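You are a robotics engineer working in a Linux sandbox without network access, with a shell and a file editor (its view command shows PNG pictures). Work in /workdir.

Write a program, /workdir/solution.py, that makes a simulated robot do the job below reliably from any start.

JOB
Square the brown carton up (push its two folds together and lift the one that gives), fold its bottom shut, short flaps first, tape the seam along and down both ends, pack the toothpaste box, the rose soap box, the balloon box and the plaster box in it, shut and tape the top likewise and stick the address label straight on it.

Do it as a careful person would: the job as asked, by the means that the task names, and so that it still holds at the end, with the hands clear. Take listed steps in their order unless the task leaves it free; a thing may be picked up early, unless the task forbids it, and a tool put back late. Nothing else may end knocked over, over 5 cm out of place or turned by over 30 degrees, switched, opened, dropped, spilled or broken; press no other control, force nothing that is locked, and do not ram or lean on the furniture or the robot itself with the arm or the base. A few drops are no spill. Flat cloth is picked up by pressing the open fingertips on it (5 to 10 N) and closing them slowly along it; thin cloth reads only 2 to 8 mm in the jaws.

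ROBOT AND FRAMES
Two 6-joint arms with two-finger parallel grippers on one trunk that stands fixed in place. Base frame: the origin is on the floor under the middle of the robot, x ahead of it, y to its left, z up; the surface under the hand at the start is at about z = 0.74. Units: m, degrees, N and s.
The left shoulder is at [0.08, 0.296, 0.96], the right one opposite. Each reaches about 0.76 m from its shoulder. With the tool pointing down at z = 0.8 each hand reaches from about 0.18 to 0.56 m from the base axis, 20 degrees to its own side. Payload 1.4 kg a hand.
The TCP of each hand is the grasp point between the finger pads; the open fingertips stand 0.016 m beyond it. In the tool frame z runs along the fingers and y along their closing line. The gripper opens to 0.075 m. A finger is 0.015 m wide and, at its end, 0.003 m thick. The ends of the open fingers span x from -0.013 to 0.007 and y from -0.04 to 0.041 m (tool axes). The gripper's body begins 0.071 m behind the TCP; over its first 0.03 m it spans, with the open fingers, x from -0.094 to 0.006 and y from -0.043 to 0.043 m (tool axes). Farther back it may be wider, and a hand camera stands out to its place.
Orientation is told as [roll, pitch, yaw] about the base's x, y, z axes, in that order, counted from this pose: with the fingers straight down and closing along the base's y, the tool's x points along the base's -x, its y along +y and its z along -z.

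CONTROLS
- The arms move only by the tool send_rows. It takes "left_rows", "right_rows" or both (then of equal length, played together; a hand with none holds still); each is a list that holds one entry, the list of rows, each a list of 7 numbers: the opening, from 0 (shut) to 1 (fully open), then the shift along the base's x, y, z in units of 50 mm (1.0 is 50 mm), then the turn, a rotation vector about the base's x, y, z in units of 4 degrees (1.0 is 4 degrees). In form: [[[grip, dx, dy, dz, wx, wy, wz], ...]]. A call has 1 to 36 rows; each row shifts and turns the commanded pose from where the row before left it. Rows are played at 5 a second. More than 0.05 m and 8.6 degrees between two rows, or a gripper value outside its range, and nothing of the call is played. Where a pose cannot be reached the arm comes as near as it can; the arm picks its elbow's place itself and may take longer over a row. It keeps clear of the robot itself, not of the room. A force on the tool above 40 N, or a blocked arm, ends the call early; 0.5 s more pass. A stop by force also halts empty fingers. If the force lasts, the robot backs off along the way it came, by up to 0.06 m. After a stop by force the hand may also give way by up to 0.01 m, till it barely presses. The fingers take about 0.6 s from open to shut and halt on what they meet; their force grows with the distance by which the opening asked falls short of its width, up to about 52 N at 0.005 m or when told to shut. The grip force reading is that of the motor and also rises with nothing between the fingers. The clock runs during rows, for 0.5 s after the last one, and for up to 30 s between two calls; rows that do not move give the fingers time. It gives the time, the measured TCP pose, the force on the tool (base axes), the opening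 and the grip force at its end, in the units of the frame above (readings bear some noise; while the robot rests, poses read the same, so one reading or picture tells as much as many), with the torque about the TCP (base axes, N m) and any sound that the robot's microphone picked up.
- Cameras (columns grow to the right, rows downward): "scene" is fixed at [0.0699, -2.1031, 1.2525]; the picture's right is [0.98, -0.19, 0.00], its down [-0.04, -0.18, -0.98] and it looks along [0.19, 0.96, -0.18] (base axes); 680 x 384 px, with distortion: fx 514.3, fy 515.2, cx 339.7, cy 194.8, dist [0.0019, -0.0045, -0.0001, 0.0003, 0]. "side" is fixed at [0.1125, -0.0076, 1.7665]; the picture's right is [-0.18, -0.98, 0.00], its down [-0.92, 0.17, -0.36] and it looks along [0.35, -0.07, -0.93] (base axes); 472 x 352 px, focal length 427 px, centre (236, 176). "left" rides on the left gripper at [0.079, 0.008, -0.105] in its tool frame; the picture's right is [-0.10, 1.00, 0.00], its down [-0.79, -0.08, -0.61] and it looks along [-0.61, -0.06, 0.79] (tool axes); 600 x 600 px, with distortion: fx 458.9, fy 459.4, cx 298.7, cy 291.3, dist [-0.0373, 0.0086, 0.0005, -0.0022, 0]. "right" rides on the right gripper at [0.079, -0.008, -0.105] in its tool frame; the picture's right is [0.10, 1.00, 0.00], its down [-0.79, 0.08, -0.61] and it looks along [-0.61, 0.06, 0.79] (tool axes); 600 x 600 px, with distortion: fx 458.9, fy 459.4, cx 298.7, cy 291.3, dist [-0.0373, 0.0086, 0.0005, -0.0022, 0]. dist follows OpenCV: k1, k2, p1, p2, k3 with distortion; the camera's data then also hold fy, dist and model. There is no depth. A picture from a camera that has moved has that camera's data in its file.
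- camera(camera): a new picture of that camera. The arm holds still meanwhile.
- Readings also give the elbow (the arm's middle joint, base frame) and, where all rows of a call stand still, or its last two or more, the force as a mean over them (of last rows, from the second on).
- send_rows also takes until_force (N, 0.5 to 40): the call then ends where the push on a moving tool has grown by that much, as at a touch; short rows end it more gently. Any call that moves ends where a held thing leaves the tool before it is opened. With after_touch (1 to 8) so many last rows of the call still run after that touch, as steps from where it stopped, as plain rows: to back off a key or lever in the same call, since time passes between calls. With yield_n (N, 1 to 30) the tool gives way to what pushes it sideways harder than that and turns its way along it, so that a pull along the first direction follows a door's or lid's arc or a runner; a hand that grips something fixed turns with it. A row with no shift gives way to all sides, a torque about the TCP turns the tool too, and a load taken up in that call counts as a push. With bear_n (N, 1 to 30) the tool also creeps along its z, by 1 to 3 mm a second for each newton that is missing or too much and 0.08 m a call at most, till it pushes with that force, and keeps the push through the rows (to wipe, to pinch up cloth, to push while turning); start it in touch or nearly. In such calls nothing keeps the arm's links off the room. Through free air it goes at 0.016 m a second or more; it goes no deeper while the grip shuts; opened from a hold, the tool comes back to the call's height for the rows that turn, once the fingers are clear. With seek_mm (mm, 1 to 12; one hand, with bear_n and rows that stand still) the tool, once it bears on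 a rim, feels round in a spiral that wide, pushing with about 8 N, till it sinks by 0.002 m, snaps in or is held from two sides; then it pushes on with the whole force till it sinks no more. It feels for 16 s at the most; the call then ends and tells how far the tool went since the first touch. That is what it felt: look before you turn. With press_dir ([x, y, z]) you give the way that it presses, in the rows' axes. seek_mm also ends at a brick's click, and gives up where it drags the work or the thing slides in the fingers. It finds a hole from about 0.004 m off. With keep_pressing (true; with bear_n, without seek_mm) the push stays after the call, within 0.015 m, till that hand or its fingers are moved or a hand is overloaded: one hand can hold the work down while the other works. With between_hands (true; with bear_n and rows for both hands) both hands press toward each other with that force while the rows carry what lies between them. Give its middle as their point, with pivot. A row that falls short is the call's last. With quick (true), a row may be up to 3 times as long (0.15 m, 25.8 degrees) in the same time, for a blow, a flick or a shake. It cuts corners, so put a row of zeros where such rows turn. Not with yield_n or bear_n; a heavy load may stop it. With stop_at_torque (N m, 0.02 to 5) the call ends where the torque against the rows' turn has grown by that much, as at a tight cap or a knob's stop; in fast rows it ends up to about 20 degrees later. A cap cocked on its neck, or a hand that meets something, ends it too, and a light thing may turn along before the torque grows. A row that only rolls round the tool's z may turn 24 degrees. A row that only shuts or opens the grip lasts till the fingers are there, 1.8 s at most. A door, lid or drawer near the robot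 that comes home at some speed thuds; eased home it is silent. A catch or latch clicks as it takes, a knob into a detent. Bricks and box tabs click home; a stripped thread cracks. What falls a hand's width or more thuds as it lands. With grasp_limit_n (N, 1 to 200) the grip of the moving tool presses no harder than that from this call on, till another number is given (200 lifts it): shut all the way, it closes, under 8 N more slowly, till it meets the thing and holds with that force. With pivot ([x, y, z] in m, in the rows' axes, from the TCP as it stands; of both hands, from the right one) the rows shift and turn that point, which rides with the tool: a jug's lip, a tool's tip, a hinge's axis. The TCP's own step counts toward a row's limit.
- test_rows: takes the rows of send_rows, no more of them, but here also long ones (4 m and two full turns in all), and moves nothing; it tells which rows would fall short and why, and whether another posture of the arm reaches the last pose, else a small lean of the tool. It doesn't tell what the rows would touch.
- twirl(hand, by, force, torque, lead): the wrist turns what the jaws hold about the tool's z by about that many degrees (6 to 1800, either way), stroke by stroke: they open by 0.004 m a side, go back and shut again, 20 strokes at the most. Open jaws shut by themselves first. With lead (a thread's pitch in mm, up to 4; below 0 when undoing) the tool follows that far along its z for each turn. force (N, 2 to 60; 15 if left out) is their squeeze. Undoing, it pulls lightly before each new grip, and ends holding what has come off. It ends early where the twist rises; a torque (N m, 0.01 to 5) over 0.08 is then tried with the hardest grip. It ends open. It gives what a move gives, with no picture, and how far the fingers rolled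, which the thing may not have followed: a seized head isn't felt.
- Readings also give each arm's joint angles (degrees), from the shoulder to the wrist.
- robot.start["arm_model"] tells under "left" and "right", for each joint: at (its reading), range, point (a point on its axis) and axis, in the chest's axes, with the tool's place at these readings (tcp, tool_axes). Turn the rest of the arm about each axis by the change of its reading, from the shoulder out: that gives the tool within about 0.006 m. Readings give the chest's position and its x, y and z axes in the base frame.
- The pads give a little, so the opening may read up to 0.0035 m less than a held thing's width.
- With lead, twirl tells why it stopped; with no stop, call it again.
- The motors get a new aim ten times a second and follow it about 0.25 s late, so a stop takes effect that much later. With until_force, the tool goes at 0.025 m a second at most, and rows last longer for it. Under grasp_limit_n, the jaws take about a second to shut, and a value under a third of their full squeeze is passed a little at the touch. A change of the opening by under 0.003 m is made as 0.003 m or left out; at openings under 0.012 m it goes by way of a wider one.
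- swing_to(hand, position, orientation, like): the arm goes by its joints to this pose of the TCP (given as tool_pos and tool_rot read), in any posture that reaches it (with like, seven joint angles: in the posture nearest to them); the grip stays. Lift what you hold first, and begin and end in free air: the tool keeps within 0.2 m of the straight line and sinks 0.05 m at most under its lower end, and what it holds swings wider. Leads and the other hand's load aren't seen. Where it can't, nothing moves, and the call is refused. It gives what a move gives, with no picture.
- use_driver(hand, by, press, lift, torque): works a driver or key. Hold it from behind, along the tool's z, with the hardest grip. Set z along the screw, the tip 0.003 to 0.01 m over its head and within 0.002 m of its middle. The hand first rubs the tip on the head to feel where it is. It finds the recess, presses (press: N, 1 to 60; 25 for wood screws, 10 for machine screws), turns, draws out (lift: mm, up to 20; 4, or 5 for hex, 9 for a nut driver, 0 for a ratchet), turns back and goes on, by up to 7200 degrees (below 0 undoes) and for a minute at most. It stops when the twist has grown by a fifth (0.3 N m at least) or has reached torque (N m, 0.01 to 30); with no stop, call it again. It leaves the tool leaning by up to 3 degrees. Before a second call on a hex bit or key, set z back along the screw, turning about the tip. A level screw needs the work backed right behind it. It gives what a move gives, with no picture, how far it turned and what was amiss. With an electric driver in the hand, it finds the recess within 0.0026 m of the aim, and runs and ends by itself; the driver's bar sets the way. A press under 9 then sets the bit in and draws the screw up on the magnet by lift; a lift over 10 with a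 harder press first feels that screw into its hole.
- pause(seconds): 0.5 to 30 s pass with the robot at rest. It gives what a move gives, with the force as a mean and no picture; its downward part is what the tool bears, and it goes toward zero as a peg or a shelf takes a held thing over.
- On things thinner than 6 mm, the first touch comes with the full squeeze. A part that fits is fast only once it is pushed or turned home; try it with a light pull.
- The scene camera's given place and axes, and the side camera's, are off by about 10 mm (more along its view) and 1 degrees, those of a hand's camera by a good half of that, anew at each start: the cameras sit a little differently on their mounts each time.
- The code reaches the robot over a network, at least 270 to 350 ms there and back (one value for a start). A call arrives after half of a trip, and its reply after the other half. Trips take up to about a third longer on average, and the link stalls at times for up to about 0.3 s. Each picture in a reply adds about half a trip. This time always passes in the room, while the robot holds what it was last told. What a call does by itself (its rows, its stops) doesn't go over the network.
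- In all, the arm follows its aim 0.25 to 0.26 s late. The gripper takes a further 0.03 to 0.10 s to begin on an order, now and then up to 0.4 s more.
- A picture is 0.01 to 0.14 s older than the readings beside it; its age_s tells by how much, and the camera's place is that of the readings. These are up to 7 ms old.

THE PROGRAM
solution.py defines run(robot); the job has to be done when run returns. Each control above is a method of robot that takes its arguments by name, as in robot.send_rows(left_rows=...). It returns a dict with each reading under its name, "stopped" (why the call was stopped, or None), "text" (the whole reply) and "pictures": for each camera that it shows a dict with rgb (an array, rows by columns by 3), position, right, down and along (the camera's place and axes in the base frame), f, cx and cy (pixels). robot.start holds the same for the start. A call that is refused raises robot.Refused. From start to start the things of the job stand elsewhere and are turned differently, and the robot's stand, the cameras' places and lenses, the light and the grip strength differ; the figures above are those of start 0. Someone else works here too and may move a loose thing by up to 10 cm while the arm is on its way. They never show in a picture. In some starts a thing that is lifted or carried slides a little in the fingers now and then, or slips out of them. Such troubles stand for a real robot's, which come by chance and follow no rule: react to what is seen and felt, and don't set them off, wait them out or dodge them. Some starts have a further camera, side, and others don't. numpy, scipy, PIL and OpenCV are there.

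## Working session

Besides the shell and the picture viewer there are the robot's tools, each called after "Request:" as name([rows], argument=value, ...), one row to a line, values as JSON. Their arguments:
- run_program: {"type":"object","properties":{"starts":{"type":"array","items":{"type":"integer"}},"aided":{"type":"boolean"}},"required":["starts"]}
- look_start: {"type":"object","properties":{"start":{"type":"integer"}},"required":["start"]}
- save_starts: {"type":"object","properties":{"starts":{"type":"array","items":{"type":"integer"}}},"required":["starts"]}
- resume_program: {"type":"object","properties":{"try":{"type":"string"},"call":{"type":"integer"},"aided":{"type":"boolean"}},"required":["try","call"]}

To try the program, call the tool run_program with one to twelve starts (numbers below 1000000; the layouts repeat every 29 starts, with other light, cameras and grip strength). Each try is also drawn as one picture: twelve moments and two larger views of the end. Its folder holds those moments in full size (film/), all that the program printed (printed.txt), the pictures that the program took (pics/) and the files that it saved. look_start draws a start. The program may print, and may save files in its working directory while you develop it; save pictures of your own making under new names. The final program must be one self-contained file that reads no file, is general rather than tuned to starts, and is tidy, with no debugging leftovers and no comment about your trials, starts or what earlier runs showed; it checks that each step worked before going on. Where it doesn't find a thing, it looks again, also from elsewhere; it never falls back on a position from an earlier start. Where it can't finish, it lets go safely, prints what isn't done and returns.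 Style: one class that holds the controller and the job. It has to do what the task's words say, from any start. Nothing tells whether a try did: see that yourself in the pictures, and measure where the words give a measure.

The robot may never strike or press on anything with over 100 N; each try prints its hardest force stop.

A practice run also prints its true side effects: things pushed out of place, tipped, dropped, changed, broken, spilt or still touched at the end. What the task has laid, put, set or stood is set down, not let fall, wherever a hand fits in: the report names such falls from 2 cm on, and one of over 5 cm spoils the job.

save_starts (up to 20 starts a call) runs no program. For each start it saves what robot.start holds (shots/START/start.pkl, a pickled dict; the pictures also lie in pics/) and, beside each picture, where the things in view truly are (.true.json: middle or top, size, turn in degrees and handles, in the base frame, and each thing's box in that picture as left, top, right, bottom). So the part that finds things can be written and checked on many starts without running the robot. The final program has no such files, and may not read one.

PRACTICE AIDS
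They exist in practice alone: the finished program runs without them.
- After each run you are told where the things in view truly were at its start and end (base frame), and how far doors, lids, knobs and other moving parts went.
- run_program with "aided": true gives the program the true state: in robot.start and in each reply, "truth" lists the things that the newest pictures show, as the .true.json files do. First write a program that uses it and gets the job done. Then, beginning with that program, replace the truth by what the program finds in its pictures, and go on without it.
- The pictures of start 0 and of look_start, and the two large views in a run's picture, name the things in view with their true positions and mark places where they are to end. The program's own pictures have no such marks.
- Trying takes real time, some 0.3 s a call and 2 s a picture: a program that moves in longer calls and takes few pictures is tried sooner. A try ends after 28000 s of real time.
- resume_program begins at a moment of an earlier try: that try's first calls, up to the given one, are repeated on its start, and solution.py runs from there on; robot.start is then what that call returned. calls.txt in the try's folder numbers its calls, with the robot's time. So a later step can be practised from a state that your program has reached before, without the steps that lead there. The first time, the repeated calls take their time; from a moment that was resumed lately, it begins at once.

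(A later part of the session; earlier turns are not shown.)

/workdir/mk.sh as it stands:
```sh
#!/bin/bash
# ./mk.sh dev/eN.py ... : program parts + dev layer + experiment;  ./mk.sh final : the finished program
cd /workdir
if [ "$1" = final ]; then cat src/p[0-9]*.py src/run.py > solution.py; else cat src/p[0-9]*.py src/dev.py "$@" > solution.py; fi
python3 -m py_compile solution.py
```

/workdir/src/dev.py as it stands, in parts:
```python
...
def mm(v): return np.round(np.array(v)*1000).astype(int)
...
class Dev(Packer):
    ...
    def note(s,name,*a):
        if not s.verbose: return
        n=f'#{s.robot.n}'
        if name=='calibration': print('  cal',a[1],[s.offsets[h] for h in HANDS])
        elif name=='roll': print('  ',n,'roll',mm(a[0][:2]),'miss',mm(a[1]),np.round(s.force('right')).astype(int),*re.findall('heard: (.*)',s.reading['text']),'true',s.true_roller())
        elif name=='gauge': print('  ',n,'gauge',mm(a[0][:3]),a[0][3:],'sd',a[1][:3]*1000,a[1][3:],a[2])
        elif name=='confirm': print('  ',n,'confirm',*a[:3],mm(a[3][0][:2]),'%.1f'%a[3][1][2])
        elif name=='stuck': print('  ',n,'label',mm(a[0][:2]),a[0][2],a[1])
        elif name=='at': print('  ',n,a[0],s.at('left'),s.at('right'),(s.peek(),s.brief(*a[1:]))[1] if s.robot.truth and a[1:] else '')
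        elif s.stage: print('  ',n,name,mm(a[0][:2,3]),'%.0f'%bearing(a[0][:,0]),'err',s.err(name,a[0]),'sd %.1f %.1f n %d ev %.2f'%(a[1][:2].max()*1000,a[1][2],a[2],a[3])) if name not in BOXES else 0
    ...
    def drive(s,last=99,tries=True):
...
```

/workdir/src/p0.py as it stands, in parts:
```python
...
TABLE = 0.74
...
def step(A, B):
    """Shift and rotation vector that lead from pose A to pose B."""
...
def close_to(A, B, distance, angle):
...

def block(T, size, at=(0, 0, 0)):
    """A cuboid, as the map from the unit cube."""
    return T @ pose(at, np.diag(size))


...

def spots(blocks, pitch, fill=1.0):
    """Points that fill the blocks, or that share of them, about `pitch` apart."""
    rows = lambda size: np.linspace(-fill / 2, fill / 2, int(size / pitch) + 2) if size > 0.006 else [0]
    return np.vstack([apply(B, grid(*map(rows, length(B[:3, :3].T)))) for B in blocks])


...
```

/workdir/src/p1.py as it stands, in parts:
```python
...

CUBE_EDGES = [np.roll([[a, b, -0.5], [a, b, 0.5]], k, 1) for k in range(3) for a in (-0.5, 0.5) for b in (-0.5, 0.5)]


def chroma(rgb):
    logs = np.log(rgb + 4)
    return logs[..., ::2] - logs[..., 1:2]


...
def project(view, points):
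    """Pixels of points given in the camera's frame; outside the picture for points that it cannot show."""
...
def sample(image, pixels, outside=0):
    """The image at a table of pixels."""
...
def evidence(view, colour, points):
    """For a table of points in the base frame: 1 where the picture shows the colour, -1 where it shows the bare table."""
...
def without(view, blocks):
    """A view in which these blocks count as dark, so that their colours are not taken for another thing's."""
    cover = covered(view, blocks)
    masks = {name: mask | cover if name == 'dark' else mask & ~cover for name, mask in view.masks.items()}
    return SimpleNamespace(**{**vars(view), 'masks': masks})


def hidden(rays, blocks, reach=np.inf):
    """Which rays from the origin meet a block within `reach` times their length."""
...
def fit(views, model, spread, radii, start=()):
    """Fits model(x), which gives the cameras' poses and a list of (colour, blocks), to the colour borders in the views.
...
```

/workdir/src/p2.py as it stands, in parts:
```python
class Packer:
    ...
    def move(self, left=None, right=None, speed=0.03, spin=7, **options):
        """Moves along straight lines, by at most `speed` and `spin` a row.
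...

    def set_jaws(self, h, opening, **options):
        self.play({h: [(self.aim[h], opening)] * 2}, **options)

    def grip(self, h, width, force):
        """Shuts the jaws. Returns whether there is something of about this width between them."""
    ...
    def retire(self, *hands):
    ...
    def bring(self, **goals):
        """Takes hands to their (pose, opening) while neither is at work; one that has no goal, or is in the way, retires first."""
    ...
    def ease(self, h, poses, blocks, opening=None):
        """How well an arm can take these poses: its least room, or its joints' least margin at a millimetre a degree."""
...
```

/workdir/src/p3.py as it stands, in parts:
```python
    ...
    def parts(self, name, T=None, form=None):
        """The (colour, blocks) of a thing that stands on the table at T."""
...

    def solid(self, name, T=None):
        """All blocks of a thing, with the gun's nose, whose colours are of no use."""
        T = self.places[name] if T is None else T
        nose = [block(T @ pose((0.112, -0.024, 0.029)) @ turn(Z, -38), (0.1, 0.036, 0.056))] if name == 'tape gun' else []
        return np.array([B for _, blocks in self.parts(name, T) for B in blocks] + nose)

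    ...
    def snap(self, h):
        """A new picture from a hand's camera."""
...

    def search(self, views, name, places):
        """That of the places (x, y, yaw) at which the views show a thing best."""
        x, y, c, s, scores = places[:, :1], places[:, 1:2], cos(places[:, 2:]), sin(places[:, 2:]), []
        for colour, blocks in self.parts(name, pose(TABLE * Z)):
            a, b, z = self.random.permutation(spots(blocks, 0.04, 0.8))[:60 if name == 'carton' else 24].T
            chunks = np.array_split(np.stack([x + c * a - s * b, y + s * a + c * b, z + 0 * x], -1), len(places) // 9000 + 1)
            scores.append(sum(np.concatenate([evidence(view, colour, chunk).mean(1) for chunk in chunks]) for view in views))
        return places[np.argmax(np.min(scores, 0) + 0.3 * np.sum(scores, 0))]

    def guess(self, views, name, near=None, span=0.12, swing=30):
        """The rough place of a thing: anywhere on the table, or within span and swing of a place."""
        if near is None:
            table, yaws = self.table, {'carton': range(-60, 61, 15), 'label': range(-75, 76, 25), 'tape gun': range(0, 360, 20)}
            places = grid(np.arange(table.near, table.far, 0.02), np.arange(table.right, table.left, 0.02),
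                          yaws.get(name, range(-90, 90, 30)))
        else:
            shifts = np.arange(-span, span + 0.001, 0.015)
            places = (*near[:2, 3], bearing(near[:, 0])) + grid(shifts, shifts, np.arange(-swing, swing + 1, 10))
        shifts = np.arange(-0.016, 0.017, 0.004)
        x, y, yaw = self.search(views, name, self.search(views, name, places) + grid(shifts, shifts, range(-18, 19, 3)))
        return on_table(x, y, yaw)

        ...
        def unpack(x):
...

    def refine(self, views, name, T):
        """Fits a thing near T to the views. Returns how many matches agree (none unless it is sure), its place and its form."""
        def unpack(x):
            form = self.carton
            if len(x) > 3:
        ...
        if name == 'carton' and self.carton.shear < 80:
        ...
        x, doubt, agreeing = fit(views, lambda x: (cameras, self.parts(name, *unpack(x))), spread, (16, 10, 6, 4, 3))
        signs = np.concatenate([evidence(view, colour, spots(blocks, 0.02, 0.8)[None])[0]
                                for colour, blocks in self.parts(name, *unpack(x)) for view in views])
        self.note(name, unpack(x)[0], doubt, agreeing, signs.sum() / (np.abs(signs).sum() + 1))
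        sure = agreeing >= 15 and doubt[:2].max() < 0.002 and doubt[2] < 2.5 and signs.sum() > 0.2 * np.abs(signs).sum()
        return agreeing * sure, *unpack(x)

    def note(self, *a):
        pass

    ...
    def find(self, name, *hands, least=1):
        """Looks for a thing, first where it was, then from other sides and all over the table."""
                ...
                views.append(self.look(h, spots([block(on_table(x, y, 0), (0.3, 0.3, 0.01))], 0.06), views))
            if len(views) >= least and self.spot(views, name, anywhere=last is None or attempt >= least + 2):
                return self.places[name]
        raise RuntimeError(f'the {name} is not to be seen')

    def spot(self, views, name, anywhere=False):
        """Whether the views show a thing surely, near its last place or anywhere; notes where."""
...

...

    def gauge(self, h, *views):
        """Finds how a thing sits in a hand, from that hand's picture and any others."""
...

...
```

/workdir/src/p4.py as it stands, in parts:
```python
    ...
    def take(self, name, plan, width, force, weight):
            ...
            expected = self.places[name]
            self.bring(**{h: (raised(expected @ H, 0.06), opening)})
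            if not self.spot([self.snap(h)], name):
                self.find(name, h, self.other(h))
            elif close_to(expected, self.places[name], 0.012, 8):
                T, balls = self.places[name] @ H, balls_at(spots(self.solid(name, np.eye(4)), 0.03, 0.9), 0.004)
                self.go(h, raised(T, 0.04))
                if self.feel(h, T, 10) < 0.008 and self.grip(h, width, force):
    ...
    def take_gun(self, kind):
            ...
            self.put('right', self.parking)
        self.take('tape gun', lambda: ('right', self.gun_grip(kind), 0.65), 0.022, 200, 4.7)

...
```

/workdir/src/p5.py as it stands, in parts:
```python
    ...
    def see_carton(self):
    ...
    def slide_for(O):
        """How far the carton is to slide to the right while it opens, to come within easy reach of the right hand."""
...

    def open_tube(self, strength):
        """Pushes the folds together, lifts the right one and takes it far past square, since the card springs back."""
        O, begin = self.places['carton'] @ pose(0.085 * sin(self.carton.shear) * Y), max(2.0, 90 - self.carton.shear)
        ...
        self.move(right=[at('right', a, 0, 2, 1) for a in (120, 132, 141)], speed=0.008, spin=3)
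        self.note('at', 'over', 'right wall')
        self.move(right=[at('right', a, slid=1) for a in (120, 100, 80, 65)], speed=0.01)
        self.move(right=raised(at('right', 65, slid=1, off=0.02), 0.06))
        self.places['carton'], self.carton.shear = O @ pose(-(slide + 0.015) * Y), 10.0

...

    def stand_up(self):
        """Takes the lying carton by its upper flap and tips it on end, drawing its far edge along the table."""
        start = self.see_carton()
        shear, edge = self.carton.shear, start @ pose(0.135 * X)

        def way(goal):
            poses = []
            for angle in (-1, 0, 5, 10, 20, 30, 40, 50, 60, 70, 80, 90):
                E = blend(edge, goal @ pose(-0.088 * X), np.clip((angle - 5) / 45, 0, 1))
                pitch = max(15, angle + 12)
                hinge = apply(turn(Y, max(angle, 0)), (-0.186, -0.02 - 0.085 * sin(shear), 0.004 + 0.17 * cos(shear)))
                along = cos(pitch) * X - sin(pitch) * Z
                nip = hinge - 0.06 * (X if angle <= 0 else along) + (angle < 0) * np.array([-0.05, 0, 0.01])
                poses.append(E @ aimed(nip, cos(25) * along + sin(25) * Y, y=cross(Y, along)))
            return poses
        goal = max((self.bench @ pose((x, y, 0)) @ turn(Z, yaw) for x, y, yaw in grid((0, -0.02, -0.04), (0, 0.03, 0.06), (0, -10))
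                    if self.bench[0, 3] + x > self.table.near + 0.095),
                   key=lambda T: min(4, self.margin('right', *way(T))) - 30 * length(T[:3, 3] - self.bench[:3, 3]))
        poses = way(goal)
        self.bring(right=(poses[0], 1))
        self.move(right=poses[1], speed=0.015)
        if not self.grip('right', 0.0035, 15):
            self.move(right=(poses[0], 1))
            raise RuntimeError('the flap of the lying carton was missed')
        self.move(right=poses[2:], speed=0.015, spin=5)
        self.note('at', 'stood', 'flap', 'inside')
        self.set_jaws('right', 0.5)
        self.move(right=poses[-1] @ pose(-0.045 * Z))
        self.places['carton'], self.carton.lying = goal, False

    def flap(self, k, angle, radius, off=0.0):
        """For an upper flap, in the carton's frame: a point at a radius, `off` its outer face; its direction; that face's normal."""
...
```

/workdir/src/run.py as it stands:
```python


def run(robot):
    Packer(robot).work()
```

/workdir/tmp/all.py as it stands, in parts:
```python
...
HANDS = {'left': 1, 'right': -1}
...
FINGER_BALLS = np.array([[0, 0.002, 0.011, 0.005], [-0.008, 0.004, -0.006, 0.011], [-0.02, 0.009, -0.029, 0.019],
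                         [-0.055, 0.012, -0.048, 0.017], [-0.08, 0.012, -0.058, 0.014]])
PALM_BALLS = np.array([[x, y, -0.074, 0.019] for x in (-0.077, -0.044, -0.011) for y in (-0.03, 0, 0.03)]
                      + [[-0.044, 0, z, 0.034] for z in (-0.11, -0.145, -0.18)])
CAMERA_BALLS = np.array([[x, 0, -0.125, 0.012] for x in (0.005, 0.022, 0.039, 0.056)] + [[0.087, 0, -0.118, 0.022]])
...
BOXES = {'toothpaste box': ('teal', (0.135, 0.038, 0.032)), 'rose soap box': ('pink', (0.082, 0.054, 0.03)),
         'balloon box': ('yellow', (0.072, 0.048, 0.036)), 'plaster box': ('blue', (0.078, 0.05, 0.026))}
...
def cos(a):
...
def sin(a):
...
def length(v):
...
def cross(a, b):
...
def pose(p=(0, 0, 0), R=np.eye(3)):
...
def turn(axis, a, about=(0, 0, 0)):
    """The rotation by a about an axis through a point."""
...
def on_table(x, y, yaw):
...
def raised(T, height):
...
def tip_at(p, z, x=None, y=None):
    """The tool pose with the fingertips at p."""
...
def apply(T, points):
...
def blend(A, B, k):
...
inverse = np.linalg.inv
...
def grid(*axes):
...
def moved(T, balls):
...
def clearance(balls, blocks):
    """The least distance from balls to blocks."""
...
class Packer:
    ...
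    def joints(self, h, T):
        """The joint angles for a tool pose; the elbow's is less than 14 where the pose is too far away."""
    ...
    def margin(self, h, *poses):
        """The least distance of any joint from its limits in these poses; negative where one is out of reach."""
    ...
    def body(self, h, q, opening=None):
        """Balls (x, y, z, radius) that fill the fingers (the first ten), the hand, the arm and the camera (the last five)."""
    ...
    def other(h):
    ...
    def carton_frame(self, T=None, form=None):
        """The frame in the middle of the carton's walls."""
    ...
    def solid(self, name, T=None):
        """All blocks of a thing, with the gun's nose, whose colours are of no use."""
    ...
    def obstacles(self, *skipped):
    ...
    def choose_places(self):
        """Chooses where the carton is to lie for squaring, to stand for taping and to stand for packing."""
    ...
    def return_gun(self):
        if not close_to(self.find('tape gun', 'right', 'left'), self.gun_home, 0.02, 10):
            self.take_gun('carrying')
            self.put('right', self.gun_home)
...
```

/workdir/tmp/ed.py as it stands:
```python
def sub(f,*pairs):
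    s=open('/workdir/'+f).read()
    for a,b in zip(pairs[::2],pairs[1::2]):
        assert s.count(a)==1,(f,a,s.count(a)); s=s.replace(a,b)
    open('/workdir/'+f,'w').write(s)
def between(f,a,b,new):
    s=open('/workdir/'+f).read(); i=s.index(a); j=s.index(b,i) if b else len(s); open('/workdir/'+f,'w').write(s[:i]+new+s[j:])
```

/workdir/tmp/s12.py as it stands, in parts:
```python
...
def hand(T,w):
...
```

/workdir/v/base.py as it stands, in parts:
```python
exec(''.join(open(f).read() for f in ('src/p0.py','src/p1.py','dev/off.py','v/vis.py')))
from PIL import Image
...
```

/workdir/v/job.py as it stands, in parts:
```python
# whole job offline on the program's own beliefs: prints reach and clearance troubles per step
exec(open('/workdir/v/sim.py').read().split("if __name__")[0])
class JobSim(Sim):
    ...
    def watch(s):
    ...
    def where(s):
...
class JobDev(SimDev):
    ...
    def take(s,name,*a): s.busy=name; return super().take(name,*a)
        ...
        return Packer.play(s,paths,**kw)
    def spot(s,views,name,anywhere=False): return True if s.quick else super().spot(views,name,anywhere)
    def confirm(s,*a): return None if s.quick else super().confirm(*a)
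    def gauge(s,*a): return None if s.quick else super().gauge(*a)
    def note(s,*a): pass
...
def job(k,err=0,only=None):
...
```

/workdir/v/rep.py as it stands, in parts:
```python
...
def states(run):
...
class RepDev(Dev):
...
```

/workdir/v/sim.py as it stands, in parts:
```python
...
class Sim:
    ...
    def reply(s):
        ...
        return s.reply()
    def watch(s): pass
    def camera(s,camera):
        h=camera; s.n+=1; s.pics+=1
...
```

```bash
cd /workdir && cat > tmp/e.py <<'EOF'
exec(open('/workdir/tmp/ed.py').read())
between('src/p5.py','    def stand_up(self):','    def flap(self, k',
'''    def stand_up(self):
        """Takes the lying carton by its upper flap and tips it on end, drawing its far edge along the table."""
        start = self.see_carton()
        if not self.carton.lying:
            return
        shear, edge, blocks = self.carton.shear, start @ pose(0.135 * X), self.obstacles('carton')

        def way(goal, swing, y):
            poses = []
            for angle in (0, 5, 10, 20, 30, 40, 50, 60, 70, 80, 90):
                E, pitch = blend(edge, goal @ pose(-0.088 * X), np.clip((angle - 5) / 45, 0, 1)), angle + 10 * (angle > 0)
                hinge = apply(turn(Y, angle), (-0.186, y - 0.085 * sin(shear), 0.004 + 0.17 * cos(shear)))
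                along = cos(pitch) * X - sin(pitch) * Z
                poses.append(E @ tip_at(hinge - 0.062 * along, cos(swing) * along - sin(swing) * Y, y=cross(along, Y)))
            return [edge @ pose(-0.06 * X) @ inverse(edge) @ poses[0]] + poses
        goals = [self.bench @ pose((x, y, 0)) for x, y in grid((0, -0.02, -0.04), (0, 0.03)) if self.bench[0, 3] + x > self.table.near + 0.095]
        goal, *hold = max(((T, *hold) for T in goals for hold in ((58, 0.05), (63, 0.035), (68, 0.015))), key=lambda option: min(
            0.005, self.ease('left', way(*option), blocks, 0.6)) - 0.03 * length(option[0][:3, 3] - self.bench[:3, 3]))
        poses = way(goal, *hold)
        self.bring(left=(poses[0], 0.6))
        self.confirm('carton', 'left')
        self.move(poses[1], speed=0.015)
        if not self.grip('left', 0.0035, 15):
            raise RuntimeError('the flap of the lying carton was missed')
        self.move(poses[2:], speed=0.015, spin=5)
        self.note('at', 'stood', 'flap', 'inside')
        self.set_jaws('left', 0.4)
        self.move(raised(poses[-1], 0.06))
        self.places['carton'], self.carton.lying = goal, False

''')
sub('src/p5.py',"        self.note('at', 'over', 'right wall')\n","        self.wait(hold)\n        self.note('at', 'over', 'right wall')\n",
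"def open_tube(self, strength):","def open_tube(self, strength, hold=5):",
'takes it far past square, since the card springs back','holds it far past square for a while, since the card springs back',
"self.carton.shear = O @ pose(-(slide + 0.015) * Y), 10.0","self.carton.shear = O @ pose(-slide * Y), 0.0")
sub('src/p2.py',"    def set_jaws(self","    def wait(self, seconds):\n        self.reading = self.robot.pause(seconds=seconds)\n\n    def set_jaws(self")
sub('v/sim.py',"    def watch(s): pass","    def watch(s): pass\n    def pause(s,seconds): return s.reply()")
EOF
python3 tmp/e.py; cat > tmp/h1.py <<'EOF'
exec(open('/workdir/v/job.py').read().rsplit("if __name__",1)[0])
for k in range(29):
    r,c=start(k); c.choose_places(); 
    for n in ['tape gun',*BOXES]: c.places.pop(n)
    O=c.squaring@pose(.085*Y); c.places['carton']=O@pose(-c.slide_for(O)*Y); c.carton.shear=0.
    c.see_carton=lambda: c.places['carton']; c.retire(*HANDS); r.worst={}; c.what='xxxx'; a=c.places['carton']
    c.stand_up(); print(k,mm(a[:2,3]),mm(c.bench[:2,3]),mm(c.places['carton'][:2,3]-c.bench[:2,3]),[(a,round(v*1000)) for a,(v,w) in r.worst.items() if v<.01])
EOF
python3 tmp/h1.py
```

```text
0 [ 450 -145] [ 460 -110] [0 0] [('l-furn', 1), ('l-carton', -4)]
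1 [ 450 -145] [ 460 -110] [0 0] [('l-furn', 1), ('l-carton', -4)]
2 [ 460 -145] [ 480 -110] [0 0] [('l-furn', 3), ('l-carton', 9), ('l-reach', -10)]
3 [ 450 -145] [ 460 -110] [0 0] [('l-furn', -3), ('l-carton', 3), ('l-reach', -3)]
4 [ 450 -145] [ 460 -110] [0 0] [('l-furn', 1), ('l-carton', -4)]
5 [ 450 -145] [ 460 -110] [0 0] [('l-furn', 1), ('l-carton', -4)]
6 [ 450 -145] [ 460 -110] [0 0] [('l-furn', 1), ('l-carton', -4)]
7 [ 450 -145] [ 460 -110] [0 0] [('l-furn', -3), ('l-carton', 3), ('l-reach', -3)]
8 [ 460 -145] [ 480 -110] [0 0] [('l-furn', 3), ('l-carton', 9), ('l-reach', -10)]
9 [ 450 -145] [ 460 -110] [0 0] [('l-furn', 1), ('l-carton', -4)]
10 [ 450 -145] [ 460 -110] [0 0] [('l-furn', 1), ('l-carton', -4)]
11 [ 440 -145] [ 460 -110] [0 0] [('l-furn', -15), ('l-carton', 9), ('l-reach', -6)]
12 [ 450 -145] [ 460 -110] [0 0] [('l-furn', 1), ('l-carton', -4)]
13 [ 450 -145] [ 460 -110] [0 0] [('l-furn', 1), ('l-carton', -4)]
14 [ 450 -145] [ 460 -110] [0 0] [('l-furn', 1), ('l-carton', -4)]
15 [ 450 -145] [ 460 -110] [0 0] [('l-furn', 1), ('l-carton', -4)]
16 [ 410 -145] [ 460 -110] [0 0] [('l-furn', -32), ('l-carton', 9), ('l-reach', -6)]
17 [ 450 -145] [ 460 -110] [0 0] [('l-furn', -3), ('l-carton', 3), ('l-reach', -3)]
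18 [ 450 -145] [ 460 -110] [0 0] [('l-furn', 1), ('l-carton', -4)]
19 [ 450 -145] [ 470 -110] [0 0] [('l-furn', -3), ('l-carton', 3), ('l-reach', -5)]
20 [ 450 -145] [ 460 -110] [0 0] [('l-furn', -3), ('l-carton', 3), ('l-reach', -3)]
21 [ 450 -145] [ 460 -110] [0 0] [('l-furn', 1), ('l-carton', -4)]
22 [ 450 -145] [ 460 -110] [0 0] [('l-furn', 1), ('l-carton', -4)]
23 [ 450 -145] [ 460 -110] [0 0] [('l-furn', 1), ('l-carton', -4)]
24 [ 450 -145] [ 460 -110] [0 0] [('l-furn', 1), ('l-carton', -4)]
25 [ 450 -145] [ 460 -110] [0 0] [('l-furn', 1), ('l-carton', -4)]
26 [ 450 -145] [ 460 -110] [0 0] [('l-furn', -3), ('l-carton', 3), ('l-reach', -3)]
27 [ 450 -145] [ 470 -110] [0 0] [('l-furn', -3), ('l-carton', 3), ('l-reach', -5)]
28 [ 450 -145] [ 470 -110] [0 0] [('l-furn', -3), ('l-carton', 3), ('l-reach', -5)]
```

```bash
cd /workdir && cat > tmp/h2.py <<'EOF'
exec(open('/workdir/v/job.py').read().rsplit("if __name__",1)[0])
r,c=start(3); c.carton.shear=0.; c.carton.lying=False; c.places['carton']=on_table(.46,-.11,0); K=c.carton_frame()
for a in (-10,-20):
  c.carton.upper[0]=a; B=c.solid('carton'); keep=np.delete(B,1,0)
  for swing,y in ((50,.06),(55,.05),(58,.05),(58,.04),(63,.035),(68,.015),(63,.05),(68,.03),(72,.01)):
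    tip,along,_=c.flap(0,a,.062); T=K@tip_at(tip+y*Y,-cos(swing)*along-sin(swing)*Y,x=Y); out=[]
    for op in (.6,.05):
        b=c.body('left',c.joints('left',T),op); d=[clearance(x[None],keep if i<10 else B) for i,x in enumerate(b)]; out+=[int(np.argmin(d)),round(min(d)*1000)]
    print(a,swing,y,out,round(c.margin('left',T)))
EOF
python3 tmp/h2.py; ./mont.py 2 680 shots/3/pics/000_scene.png shots/0/pics/000_scene.png
```

```text
-10 50 0.06 [4, -7, 4, -7] -12
-10 55 0.05 [18, 1, 18, 1] -12
-10 58 0.05 [17, 3, 17, 3] -12
-10 58 0.04 [18, -3, 18, -3] -12
-10 63 0.035 [18, -7, 18, -7] -12
-10 68 0.015 [18, -2, 18, -2] -12
-10 63 0.05 [17, 3, 17, 3] -12
-10 68 0.03 [17, -2, 17, -2] -12
-10 72 0.01 [17, -6, 17, -6] -12
-20 50 0.06 [5, -20, 5, -20] -12
-20 55 0.05 [5, -8, 5, -8] -12
-20 58 0.05 [5, -6, 5, -6] -12
-20 58 0.04 [17, -1, 17, -1] -12
-20 63 0.035 [17, -8, 17, -8] -12
-20 68 0.015 [18, -17, 18, -17] -12
-20 63 0.05 [5, -2, 5, -2] -12
-20 68 0.03 [17, -15, 17, -15] -12
-20 72 0.01 [18, -13, 18, -13] -12
```

View /workdir/tmp/m.png

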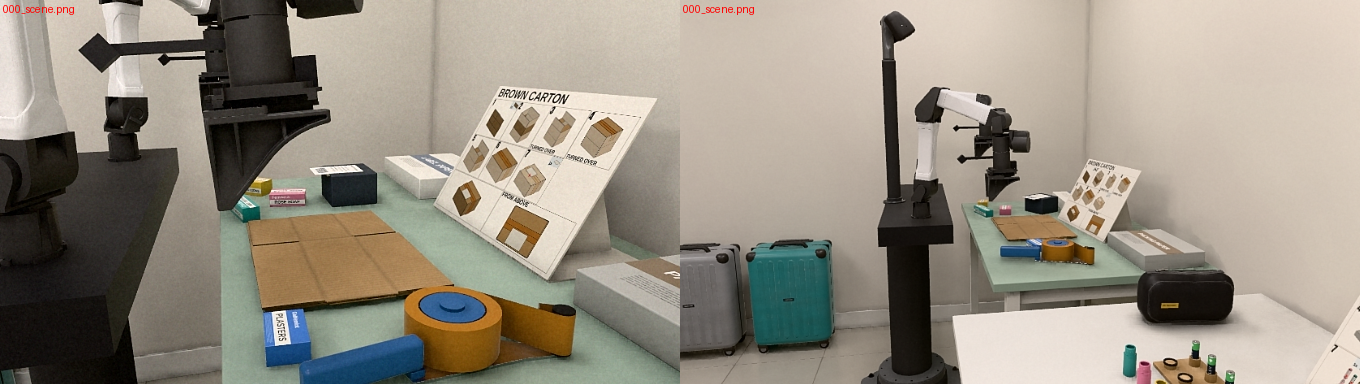

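```bash
cd /workdir && cat > tmp/h2.py <<'EOF'
exec(open('/workdir/v/job.py').read().rsplit("if __name__",1)[0])
r,c=start(3); c.carton.shear=0.; c.carton.lying=False; c.places['carton']=on_table(.4,0,0); K=c.carton_frame()
furn=np.array(c.furniture[:2])
def way(start,goal,h,swing,y,side,p0,extra=8):
    edge=start@pose(.135*X); poses=[]
    for angle in (0,10,30,50,70,90):
        E=blend(edge,goal@pose(-.088*X),np.clip((angle-5)/45,0,1)); pitch=max(p0,angle+extra)
        hinge=apply(turn(Y,max(angle,0)),(-.186,HANDS[h]*y,.174)); along=cos(pitch)*X-sin(pitch)*Z
        poses.append(E@tip_at(hinge-.062*(X if angle==0 else along),cos(swing)*along-HANDS[h]*sin(swing)*Y,y=side*cross(Y,along)))
    return [pose(-.04*X)@poses[0]]+poses
ok=[]
for h in HANDS:
  for swing,y,side in grid(range(0,70,10),(-.06,-.03,0,.03,.05,.07),(1,-1)):
    worst=1
    for a in (0,-12):
        c.carton.upper[0]=a; B=c.solid('carton'); keep=np.delete(B,1,0)
        tip,along,_=c.flap(0,a,.062); T=K@tip_at(tip+HANDS[h]*y*Y,-cos(swing)*along-HANDS[h]*sin(swing)*Y,y=side*cross(Y,-along))
        f=FINGER_BALLS+(0,.015,0,0); b=moved(T,np.vstack([f,f*(1,-1,1,1)])); worst=min(worst,clearance(b,keep),clearance(moved(T,np.vstack([PALM_BALLS,CAMERA_BALLS])),B))
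    if worst>.008: ok.append((h,swing,y,side,round(worst*1000)))
print(len(ok))
for sx in (.41,.45):
  for gx in (.40,.42,.44,.46):
    res=[]
    for h,swing,y,side,w in ok:
      for gy,yaw,p0 in grid((-.11,-.05,0),(0,15),(15,30)):
        P=way(on_table(sx,-.145,0),on_table(gx,gy,yaw),h,swing,y,side,p0); m=c.margin(h,*P)
        if m>-5: res.append((round(c.ease(h,P,furn,.5)*1000),h[0],int(swing),float(y),int(side),w,float(gy),int(yaw),int(p0)))
    print(sx,gx,*sorted(res,reverse=True)[:3],'|',*[r for r in sorted(res,reverse=True) if r[1]=='r'][:1])
EOF
python3 tmp/h2.py
```

```text
104
0.41 0.4 (23, 'l', 60, 0.05, -1, 13, 0.0, 15, 30) (23, 'l', 60, 0.05, -1, 13, -0.05, 15, 30) (23, 'l', 60, 0.05, -1, 13, -0.05, 0, 30) | (-17, 'r', 60, 0.03, 1, 12, 0.0, 0, 30)
0.41 0.42 (23, 'l', 60, 0.05, -1, 13, 0.0, 15, 30) (23, 'l', 60, 0.05, -1, 13, -0.05, 15, 30) (23, 'l', 60, 0.05, -1, 13, -0.11, 15, 30) | (-17, 'r', 60, 0.03, 1, 12, 0.0, 0, 30)
0.41 0.44 (23, 'l', 60, 0.05, -1, 13, 0.0, 15, 30) (23, 'l', 60, 0.05, -1, 13, -0.05, 15, 30) (23, 'l', 60, 0.05, -1, 13, -0.11, 15, 30) |
0.41 0.46 (23, 'l', 60, 0.05, -1, 13, 0.0, 15, 30) (23, 'l', 60, 0.05, -1, 13, -0.05, 15, 30) (23, 'l', 60, 0.05, -1, 13, -0.11, 15, 30) |
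0.45 0.4 (33, 'l', 60, 0.0, -1, 12, 0.0, 15, 30) (33, 'l', 60, 0.0, -1, 12, -0.05, 15, 30) (33, 'l', 60, 0.0, -1, 12, -0.11, 15, 30) | (3, 'r', 60, 0.05, 1, 13, 0.0, 0, 30)
0.45 0.42 (33, 'l', 60, 0.0, -1, 12, 0.0, 15, 30) (33, 'l', 60, 0.0, -1, 12, -0.05, 15, 30) (33, 'l', 60, 0.0, -1, 12, -0.11, 15, 30) | (3, 'r', 60, 0.05, 1, 13, 0.0, 0, 30)
0.45 0.44 (33, 'l', 60, 0.0, -1, 12, 0.0, 15, 30) (33, 'l', 60, 0.0, -1, 12, -0.05, 15, 30) (31, 'l', 60, 0.03, -1, 12, 0.0, 15, 30) |
0.45 0.46 (32, 'l', 60, 0.0, -1, 12, 0.0, 15, 30) (31, 'l', 60, 0.03, -1, 12, 0.0, 15, 30) (31, 'l', 60, 0.03, -1, 12, -0.05, 15, 30) |
```

```bash
cd /workdir && cat > tmp/e.py <<'EOF'
exec(open('/workdir/tmp/ed.py').read())
between('src/p5.py','        def way(goal, swing, y):','        self.bring(left=(poses[0], 0.6))',
'''        def way(goal, y):
            poses = []
            for angle in (-1, 0, 5, 10, 20, 30, 40, 50, 60, 70, 80, 90):
                E, pitch = blend(edge, goal @ pose(-0.088 * X), np.clip((angle - 5) / 45, 0, 1)), max(24, angle + 8)
                hinge = apply(turn(Y, max(angle, 0)), (-0.186, y - 0.085 * sin(shear), 0.004 + 0.17 * cos(shear)))
                along = cos(pitch) * X - sin(pitch) * Z
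                tip = hinge - (0.06 * along if angle > 0 else (0.06 - 0.042 * angle) * X)
                poses.append(E @ tip_at(tip, cos(60) * along - sin(60) * Y, y=cross(along, Y)))
            return poses
        goals = [self.bench @ pose((x, y, 0)) for x, y in grid((0, -0.02, -0.04), (0, 0.03)) if self.bench[0, 3] + x > self.table.near + 0.095]
        goal, y = max(itertools.product(goals, (0.03, 0.05)), key=lambda option: min(0.008, self.ease('left', way(*option), blocks, 0.6))
                      - 0.03 * length(option[0][:3, 3] - self.bench[:3, 3]))
        poses = way(goal, y)
''')
EOF
python3 tmp/e.py; python3 tmp/h1.py | sort -k2 | awk '{$1="";print}' | uniq -c
cat > dev/f5.py <<'EOF'
def run(robot):
    c=Dev(robot); c.drive(3,tries=False)
EOF
./mk.sh dev/f5.py
```

```text
      1  [ 410 -145] [ 460 -110] [0 0] [('l-furn', 1), ('l-reach', -5)]
      1  [ 440 -145] [ 460 -110] [0 0] [('l-reach', -5)]
     22  [ 450 -145] [ 460 -110] [0 0] [('l-reach', -5)]
      3  [ 450 -145] [ 470 -110] [0 0] [('l-reach', -5)]
      2  [ 460 -145] [ 480 -110] [-5 30] [('l-reach', -4)]
```

```bash
cd /workdir && cat v/rep.py; cat tmp/r1.py | head -30; ls runs/067_start3/pics | wc -l;  ls runs/067_start3/pics | sed -n '1,200p' | tr '\n' ' ' | cut -c1-1500
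```

```text
# offline replay helpers: views(run) gives a Dev controller and the hand views of a recorded try
exec(open('/workdir/v/nb.py').read()); exec(open('/workdir/src/dev.py').read())
def records(run):
    R=[]
    with open(f'/workdir/runs/{run}/replies.pkl','rb') as f:
        try:
            while True: R.append(pickle.load(f))
        except EOFError: pass
    return R
def states(run):
    R=[]
    with open(f'/workdir/runs/{run}/state.pkl','rb') as f:
        try:
            while True: R.append(pickle.load(f))
        except EOFError: pass
    return R
class Replay:
    plain=True; Refused=RuntimeError
    def __init__(s,run):
        s.run=run; s.R=records(run); s.start=s.R[0][3]; s.n=0; s.truth={}; s.fresh=[]; s.files=sorted(glob.glob(f'/workdir/runs/{run}/pics/*.png'))
        for n,m,kw,r in s.R:
            for t in r.get('truth') or []: s.truth.setdefault(t['name'],t)
        s.fresh=list(s.truth)
    def picture(s,i):
        n,m,kw,r=s.R[i]; h=kw['camera']; r=dict(r); k=sum(1 for x in s.R[:i+1] if x[1]=='camera')
        fs=[f for f in s.files if not f.split('/')[-1].startswith('000_')]
        r['pictures']={h:dict(r['pictures'][h],rgb=np.array(Image.open(fs[k-1]).convert('RGB')))}; assert h in fs[k-1],(fs[k-1],h)
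        return r
class RepDev(Dev):
    def __init__(s,robot): s.held={h:None for h in HANDS}; super().__init__(robot)
    def save(s): pass
    def view(s,i):
        R=s.robot.R; s.reading=[r for n,m,kw,r in R[:i] if 'left_tool_pos' in r][-1]; s.robot.camera=lambda camera: s.robot.picture(i)
        if hasattr(s.robot,'sync'): s.robot.sync(s,i)
        v=s.snap(R[i][2]['camera']); v.n=R[i][0]; v.truth={t['name']:t for t in R[i][3].get('truth') or []}; return v
    def all_views(s): return [s.view(i) for i,x in enumerate(s.robot.R) if x[1]=='camera' and x[2]['camera'] in HANDS]
def sheet(ims,cols,size,name='/workdir/tmp/m.png'):
    ims=[cv2.resize(np.ascontiguousarray(i),(size,size*i.shape[0]//i.shape[1]),interpolation=cv2.INTER_AREA) for i in ims]; ims+=[ims[0]*0]*(-len(ims)%cols)
    Image.fromarray(np.vstack([np.hstack(ims[i:i+cols]) for i in range(0,len(ims),cols)])).save(name)
PAL={'green':(100,200,100),'white':(255,255,255),'dark':(0,0,0),'brown':(150,100,50),'orange':(255,128,0),'teal':(0,160,160),'pink':(255,100,180),'yellow':(255,255,0),'blue':(0,0,255),'black':(200,0,200)}
def classes(v):
    im=np.full(v.rgb.shape,128,np.uint8)
    for k,col in PAL.items(): im[v.masks[k]]=col
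    return im[::-1,::-1]
exec(open('/workdir/v/rep.py').read())
run=sys.argv[1]
c=RepDev(Replay(run)); c.verbose=len(sys.argv)>2; V=c.all_views(); print(len(V)); it=iter(V)
c.travel=lambda *a,**k: True; c.snap=lambda h: next(it); c.find=lambda n,*a: print('find',n)
c.survey(); print(vars(c.table),[c.offsets[h] for h in HANDS]); print(*[n[:4]+c.err(n) for n in c.places])


148
000_left.json 000_left.png 000_right.json 000_right.png 000_scene.json 000_scene.png 000_side.json 000_side.png 002_right.json 002_right.png 006_left.json 006_left.png 008_right.json 008_right.png 011_left.json 011_left.png 013_right.json 013_right.png 016_left.json 016_left.png 018_right.json 018_right.png 021_left.json 021_left.png 023_right.json 023_right.png 026_left.json 026_left.png 029_right.json 029_right.png 031_left.json 031_left.png 034_right.json 034_right.png 037_left.json 037_left.png 042_left.json 042_left.png 058_left.json 058_left.png 074_right.json 074_right.png 088_right.json 088_right.png 103_right.json 103_right.png 105_left.json 105_left.png 117_right.json 117_right.png 119_left.json 119_left.png 123_left.json 123_left.png 124_right.json 124_right.png 134_side.json 134_side.png 141_side.json 141_side.png 146_right.json 146_right.png 148_left.json 148_left.png 150_right.json 150_right.png 152_left.json 152_left.png 160_side.json 160_side.png 165_right.json 165_right.png 167_left.json 167_left.png 171_left.json 171_left.png 178_right.json 178_right.png 181_left.json 181_left.png 183_right.json 183_right.png 186_right.json 186_right.png 194_right.json 194_right.png 197_left.json 197_left.png 199_right.json 199_right.png 202_left.json 202_left.png 210_right.json 210_right.png 212_left.json 212_left.png 214_right.json 214_right.png 218_left.json 218_left.png 219_right.json 219_right.png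 221_side.json 221_side.png 227_side.json 227_side.png 231_side.json 231_s
```

```bash
cd /workdir && cat > tmp/e.py <<'EOF'
exec(open('/workdir/tmp/ed.py').read())
sub('src/p0.py','def spots(blocks','''def swollen(blocks, by):
    scale = 1 + 2 * by / np.linalg.norm(blocks[:, :3, :3], axis=1)
    return blocks * np.column_stack([scale, np.ones(len(blocks))])[:, None]


def spots(blocks''')
sub('src/p1.py','''def chroma(rgb)''','''RAYS = grid(*2 * [np.linspace(-0.63, 0.63, 70)], [1])


def chroma(rgb)''',"for b in (-0.5, 0.5)]\n\n\nRAYS","for b in (-0.5, 0.5)]\nRAYS")
sub('src/p3.py','''    def solid(self, name, T=None):''','''    def solid(self, name, T=None, form=None):''',"self.parts(name, T) for B in blocks] + nose","self.parts(name, T, form) for B in blocks] + nose",
'''    def refine(self, views, name, T):''','''    def likeness(self, views, name, T=None, form=None):
        """How well a thing explains the views: the share of the spots in and around its outline that are as they should be."""
        shape, colours = self.solid(name, T, form), [colour for colour, _ in self.parts(name, T, form)]
        others, right, wrong = swollen(self.obstacles(name)[2:], 0.01), 0, 0
        for view in views:
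            meets = lambda blocks, rays=RAYS: hidden(rays, inverse(view.camera) @ blocks)
            rays = RAYS[meets(swollen(shape, 0.04))]
            if len(rays):
                shows = lambda colour: sample(view.masks[colour], project(view, rays)[None])[0] > 0.5
                own = np.any([shows(colour) for colour in colours], 0)
                right += (own & meets(shape, rays)).sum()
                wrong += (shows('green') & meets(swollen(shape, -0.001), rays)).sum()
                wrong += (own & ~meets(np.concatenate([swollen(shape, 0.002), others]), rays)).sum()
        return (right + 3) / (right + wrong + 3), right

    def refine(self, views, name, T):''',
'''        signs = np.concatenate([evidence(view, colour, spots(blocks, 0.02, 0.8)[None])[0]
                                for colour, blocks in self.parts(name, *unpack(x)) for view in views])
        self.note(name, unpack(x)[0], doubt, agreeing, signs.sum() / (np.abs(signs).sum() + 1))
        sure = agreeing >= 15 and doubt[:2].max() < 0.002 and doubt[2] < 2.5 and signs.sum() > 0.2 * np.abs(signs).sum()
''','''        share, _ = self.likeness(views, name, *unpack(x))
        self.note(name, unpack(x)[0], doubt, agreeing, share)
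        sure = agreeing >= 15 and doubt[:2].max() < 0.002 and doubt[2] < 2.5 and share > 0.5
''')
EOF
python3 tmp/e.py; cat > tmp/r2.py <<'EOF'
exec(open('/workdir/v/rep.py').read())
run=sys.argv[1]; S=states(run)
class R2(Replay):
    def sync(s,c,i):
        st=[x for x in S if x[1]<=s.R[i][0]][-1][0]; c.__dict__.update(st)
c=RepDev(R2(run)); a,b=map(int,sys.argv[2:4])
for i,x in enumerate(c.robot.R):
    if x[1]=='camera' and x[2]['camera'] in HANDS and a<=x[0]<=b:
        v=c.view(i); t=time.process_time()
        print(v.n,v.hand[0],*[f"{n[:4]} %.2f/%d"%l for n in c.places if (l:=c.likeness([v],n))[1]>8 or l[0]<.3],'%.2f'%(time.process_time()-t))
EOF
python3 tmp/r2.py 067_start3 30 240
```

```text
Traceback (most recent call last):
  File "/workdir/tmp/r2.py", line 7, in <module>
    for i,x in enumerate(c.robot.R):
               ~~~~~~~~~^^^^^^^^^^^
TypeError: 'function' object is not iterable
```

```bash
cd /workdir && sed -i 's/^class R2(Replay):/class R2(Replay):\n    plain=True/' tmp/r2.py && python3 tmp/r2.py 067_start3 1 240 2>&1 | tail -62
```

```text
2 r 0.00
4 l 0.00
6 r 0.00
8 l 0.00
10 r 0.00
12 l 0.00
14 r 0.00
16 l 0.00
18 r 0.00
20 l 0.00
22 r 0.00
24 l 0.00
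26 r 0.00
28 l labe 0.92/368 rose 1.00/113 ball 1.00/60 0.07
Traceback (most recent call last):
  File "/workdir/tmp/r2.py", line 11, in <module>
    print(v.n,v.hand[0],*[f"{n[:4]} %.2f/%d"%l for n in c.places if (l:=c.likeness([v],n))[1]>8 or l[0]<.3],'%.2f'%(time.process_time()-t))
                                                                        ~~~~~~~~~~^^^^^^^
  File "/workdir/tmp/all.py", line 735, in likeness
    wrong += (shows('green') & meets(swollen(shape, -0.001), rays)).sum()
                               ~~~~~^^^^^^^^^^^^^^^^^^^^^^^^^^^^^^
  File "/workdir/tmp/all.py", line 729, in <lambda>
    meets = lambda blocks, rays=RAYS: hidden(rays, inverse(view.camera) @ blocks)
                                      ~~~~~~^^^^^^^^^^^^^^^^^^^^^^^^^^^^^^^^^^^^^
  File "/workdir/tmp/all.py", line 275, in hidden
    into = inverse(blocks)
numpy.linalg.LinAlgError: Singular matrix
```

```bash
cd /workdir && sed -i "s/meets(swollen(shape, -0.001), rays)/meets(shape, rays)/" src/p3.py && python3 tmp/r2.py 067_start3 28 240 2>&1 | tail -62
```

```text
28 l labe 0.90/368 rose 1.00/113 ball 0.98/60 0.07
31 l cart 0.99/373 toot 0.84/257 rose 1.00/162 0.11
43 l cart 1.00/224 labe 0.93/335 rose 0.99/257 ball 1.00/31 toot 0.84/64 0.13
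55 r cart 1.00/343 plas 0.98/243 0.11
67 r cart 1.00/69 tape 0.96/574 plas 0.87/127 0.11
79 r cart 1.00/876 labe 0.39/19 ball 1.00/11 toot 0.68/12 0.08
81 l cart 1.00/1164 tape 0.91/77 0.09
91 r cart 1.00/1189 0.09
93 l cart 1.00/1000 tape 0.81/22 0.09
96 l cart 1.00/1282 labe 0.93/39 0.09
97 r cart 1.00/1160 tape 0.66/201 0.11
116 r cart 0.95/1303 labe 0.78/53 ball 0.67/11 toot 0.51/17 tape 0.23/2 0.11
118 l cart 1.00/1670 tape 0.88/54 0.10
120 r cart 0.99/1446 labe 0.38/38 ball 0.84/13 toot 0.52/12 tape 0.56/12 0.09
122 l cart 0.99/987 plas 1.00/9 tape 0.97/59 0.08
133 r cart 0.70/1049 labe 0.94/100 ball 1.00/13 toot 0.69/19 0.10
135 l cart 0.78/871 labe 0.93/79 tape 0.43/15 0.09
138 l cart 0.81/896 tape 0.84/100 0.10
145 r cart 0.75/866 labe 0.91/146 rose 1.00/10 0.10
147 l cart 0.86/959 0.10
149 r cart 0.63/868 labe 0.93/110 ball 0.88/19 toot 0.78/25 tape 1.00/40 0.10
152 r cart 0.94/551 labe 0.70/182 toot 0.69/34 0.11
159 r cart 0.72/1122 labe 0.95/33 ball 1.00/12 toot 0.64/11 0.11
161 l cart 0.91/1234 tape 0.92/41 0.09
163 r cart 0.74/416 tape 0.93/168 0.07
166 l cart 0.83/936 tape 0.86/27 0.11
173 r cart 0.81/1106 labe 0.94/73 ball 1.00/11 toot 0.68/14 0.10
175 l cart 0.81/1057 tape 0.81/10 0.10
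177 r cart 0.84/809 labe 0.95/77 0.09
180 l cart 0.90/1221 0.10
181 r cart 0.90/1030 labe 0.92/51 ball 1.00/10 0.10
202 r cart 0.74/942 0.10
204 l cart 0.74/750 0.08
206 r cart 0.69/820 0.09
208 l cart 0.72/879 0.08
211 r tape 0.64/222 0.10
213 r cart 0.70/162 plas 0.97/31 tape 0.89/353 0.09
215 r plas 0.44/17 tape 0.99/362 0.10
217 r plas 0.87/31 tape 0.85/250 0.07
219 r plas 0.61/20 tape 0.99/339 0.10
221 r plas 0.87/37 tape 0.86/220 0.07
223 r plas 0.51/16 tape 1.00/352 0.10
225 r cart 0.04/0 plas 0.88/32 tape 0.79/139 0.08
227 r plas 0.46/14 tape 0.99/327 0.10
233 l labe 0.93/23 rose 0.91/18 0.03
234 r 0.02
236 l cart 0.33/167 plas 0.85/25 0.08
```

```bash
cd /workdir && cat > tmp/e.py <<'EOF'
exec(open('/workdir/tmp/ed.py').read())
between('src/p3.py','    def refine(self','    def note(self','''    def refine(self, views, name, T, form):
        """Fits a thing near T to the views. Returns how many matches agree (none unless it is sure), its place and its form."""
        def unpack(x):
            shaped = changed(form, shear=form.shear + x[3], upper=form.upper + x[4:]) if len(x) > 3 else form
            return T @ pose((*x[:2], 0)) @ turn(Z, x[2]), shaped
        cameras, spread = np.array([view.camera for view in views]), [0.02, 0.02, 10]
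        if name == 'carton' and form.shear < 80:
            spread += [8] + 4 * [0.1 if form.upper.min() > 80 else 8]
        x, doubt, agreeing = fit(views, lambda x: (cameras, self.parts(name, *unpack(x))), spread, (24, 16, 10, 6, 4, 3))
        share = self.likeness(views, name, *unpack(x))
        self.note(name, unpack(x)[0], doubt, agreeing, share)
        sure = agreeing >= 15 and doubt[:2].max() < 0.002 and doubt[2] < 2.5 and share > (0.94 if name == 'carton' else 0.7)
        return agreeing * sure, *unpack(x)

''')
between('src/p3.py','    def spot(self','    def gauge(self','''    def spot(self, views, name, anywhere=False, form=None):
        """Whether the views show a thing surely, near its last place or anywhere; notes where."""
        form = form or self.carton
        if name in BOXES and 'tape gun' in self.places:
            views = [without(view, self.solid('tape gun')) for view in views]
        found = (0,) if anywhere else self.refine(views, name, self.places[name], form)
        if not found[0] or name in BOXES:
            T = self.guess(views, name, None if anywhere else self.places[name], form)
            found = max([found] + [self.refine(views, name, T @ turn(Z, a), form) for a in range(0, 180 if name in BOXES else 1, 45)],
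                        key=lambda entry: entry[0])
        if found[0]:
            _, T, self.carton = found
            self.places[name] = T @ turn(Z, 180 * (name in BOXES and T[:, 0] @ self.places.get(name, T)[:, 0] < 0))
        return found[0] > 0

    def other_forms(self):
        """What else may have become of the carton."""
        form = self.carton
        if not form.lower.any() and form.upper.max() < 25:
            return [changed(form, lying=lying, shear=shear, upper=np.zeros(4))
                    for lying, shear in ((True, 0), (False, 0), (True, 87.7), (True, 25), (True, 45), (True, 65))]
        return [changed(form, upper=np.array([far, short, near, short], float))
                for short in (85, 60, 0) for far, near in ((53, 53), (0, 0), (30, 0), (25, 25), (90, 90))]

    def still_there(self, views, name):
        """Whether the views agree with the place where a thing was last found."""
        share, expected, form = self.likeness(views, name), self.places[name], self.carton
        agreeing, T, _ = self.refine(views, name, expected, form)
        self.note('confirm', name, share, agreeing, step(expected, T))
        return close_to(expected, T, 0.012, 6) if agreeing else share > (0.9 if name == 'carton' else 0.7)

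    def confirm(self, name, *hands):
        """Makes sure, from where the hands stand, that a thing has not been moved since it was found."""
        if not self.still_there([self.snap(h) for h in hands], name):
            raise RuntimeError(f'the {name} has been moved')

''')
sub('src/p3.py',"return (right + 3) / (right + wrong + 3), right","return (right + 3) / (right + wrong + 3)",
"def search(self, views, name, places):","def search(self, views, name, form, places):","self.parts(name, pose(TABLE * Z)):","self.parts(name, pose(TABLE * Z), form):",
"def guess(self, views, name, near=None, span=0.12, swing=30):","def guess(self, views, name, near=None, form=None):",
"anywhere on the table, or within span and swing of a place","anywhere on the table, or near a place",
"np.arange(-span, span + 0.001, 0.015)","np.arange(-0.12, 0.121, 0.015)","np.arange(-swing, swing + 1, 10)","range(-30, 31, 10)",
"        x, y, yaw = self.search(views, name, self.search(views, name, places) + grid(shifts, shifts, range(-18, 19, 3)))\n        return on_table(x, y, yaw)",
"        places = self.search(views, name, form, places) + grid(shifts, shifts, range(-18, 19, 3))\n        return on_table(*self.search(views, name, form, places))",
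'''            if len(views) >= least and self.spot(views, name, anywhere=last is None or attempt >= least + 2):
                return self.places[name]
''','''            forms = [self.carton] + (self.other_forms() if name == 'carton' and attempt >= least else [])
            if len(views) >= least and any(self.spot(views, name, last is None or attempt >= least + 2, form) for form in forms):
                return self.places[name]
''')
sub('src/p1.py',"    return SimpleNamespace(**{**vars(view), 'masks': masks})","    return changed(view, masks=masks)")
sub('src/p0.py',"def block(T",'''def changed(record, **fields):
    return SimpleNamespace(**{**vars(record), **fields})


def block(T''')
between('src/p4.py',"            self.bring(**{h: (raised(expected @ H, 0.06), opening)})","                T, balls = self.places[name] @ H",
'''            self.bring(**{h: (raised(expected @ H, 0.06), opening)})
            view = self.snap(h)
            if not (self.spot([view], name) if name in BOXES else self.still_there([view], name)):
                self.find(name, h, self.other(h))
            elif close_to(expected, self.places[name], 0.012, 8):
''')
sub('src/p4.py',"        self.take('tape gun', lambda","        self.find('tape gun', 'right', 'left')\n        self.take('tape gun', lambda")
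sub('src/dev.py',"print('  ',n,'confirm',*a[:3],","print('  ',n,'confirm',a[0],'%.2f'%a[1],a[2],")
sub('v/job.py',"def spot(s,views,name,anywhere=False): return True if s.quick else super().spot(views,name,anywhere)","def spot(s,*a): return True if s.quick else super().spot(*a)\n    def still_there(s,*a): return True if s.quick else super().still_there(*a)")
EOF
python3 tmp/e.py; python3 v/job.py 3 26 2>&1 | cut -c1-260; python3 tmp/r1.py 067_start3 | tail -2
```

```text
The label does not lie straight on the carton.
3
near 0.25 cpu 51 calls 405 pics 68 t 608
  stand it on en: l-reach -5 stand_up:1202
  tape the botto: l-carton -2 lay_strip:1358<tape_seam:1394; l-reach -4 lay_strip:1357<tape_seam:1394
  pack the rose : l-carton -3 put:941<put:39; l-reach -8 put:946<put:39
  pack the ballo: l-reach -6 put:946<put:39
  pack the plast: r-reach -3 put:946<put:39
  tape the top: l-carton -2 lay_strip:1358<tape_seam:1394
The label does not lie straight on the carton.
26
near 0.32 cpu 48 calls 394 pics 67 t 599
  stand it on en: l-reach -5 stand_up:1202
  tape the botto: l-carton -2 lay_strip:1358<tape_seam:1394; l-reach -4 lay_strip:1357<tape_seam:1394
  pack the rose : l-carton -3 put:941<put:39; l-reach -8 put:946<put:39
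  pack the ballo: l-reach -6 put:946<put:39
  pack the plast: r-reach -3 put:946<put:39
  tape the top: l-carton -2 lay_strip:1358<tape_seam:1394
{'near': np.float64(0.27000000000000013), 'far': 0.8, 'right': np.float64(-0.6999999999999998), 'left': np.float64(0.5100000000000012)} [array([-0.2,  0.2, -0.1, -0.9,  0. ,  1.5]), array([ 0.4, -0.5, -0.6, -3.3,  1.2,  2.5])]
cart[ 8 -1]0.1 tape[ 8 -1]0.1 toot[ 6 -1]-0.1 rose[8 0]-0.3 ball[8 1]0.7 plas[ 8 -2]0.4
```

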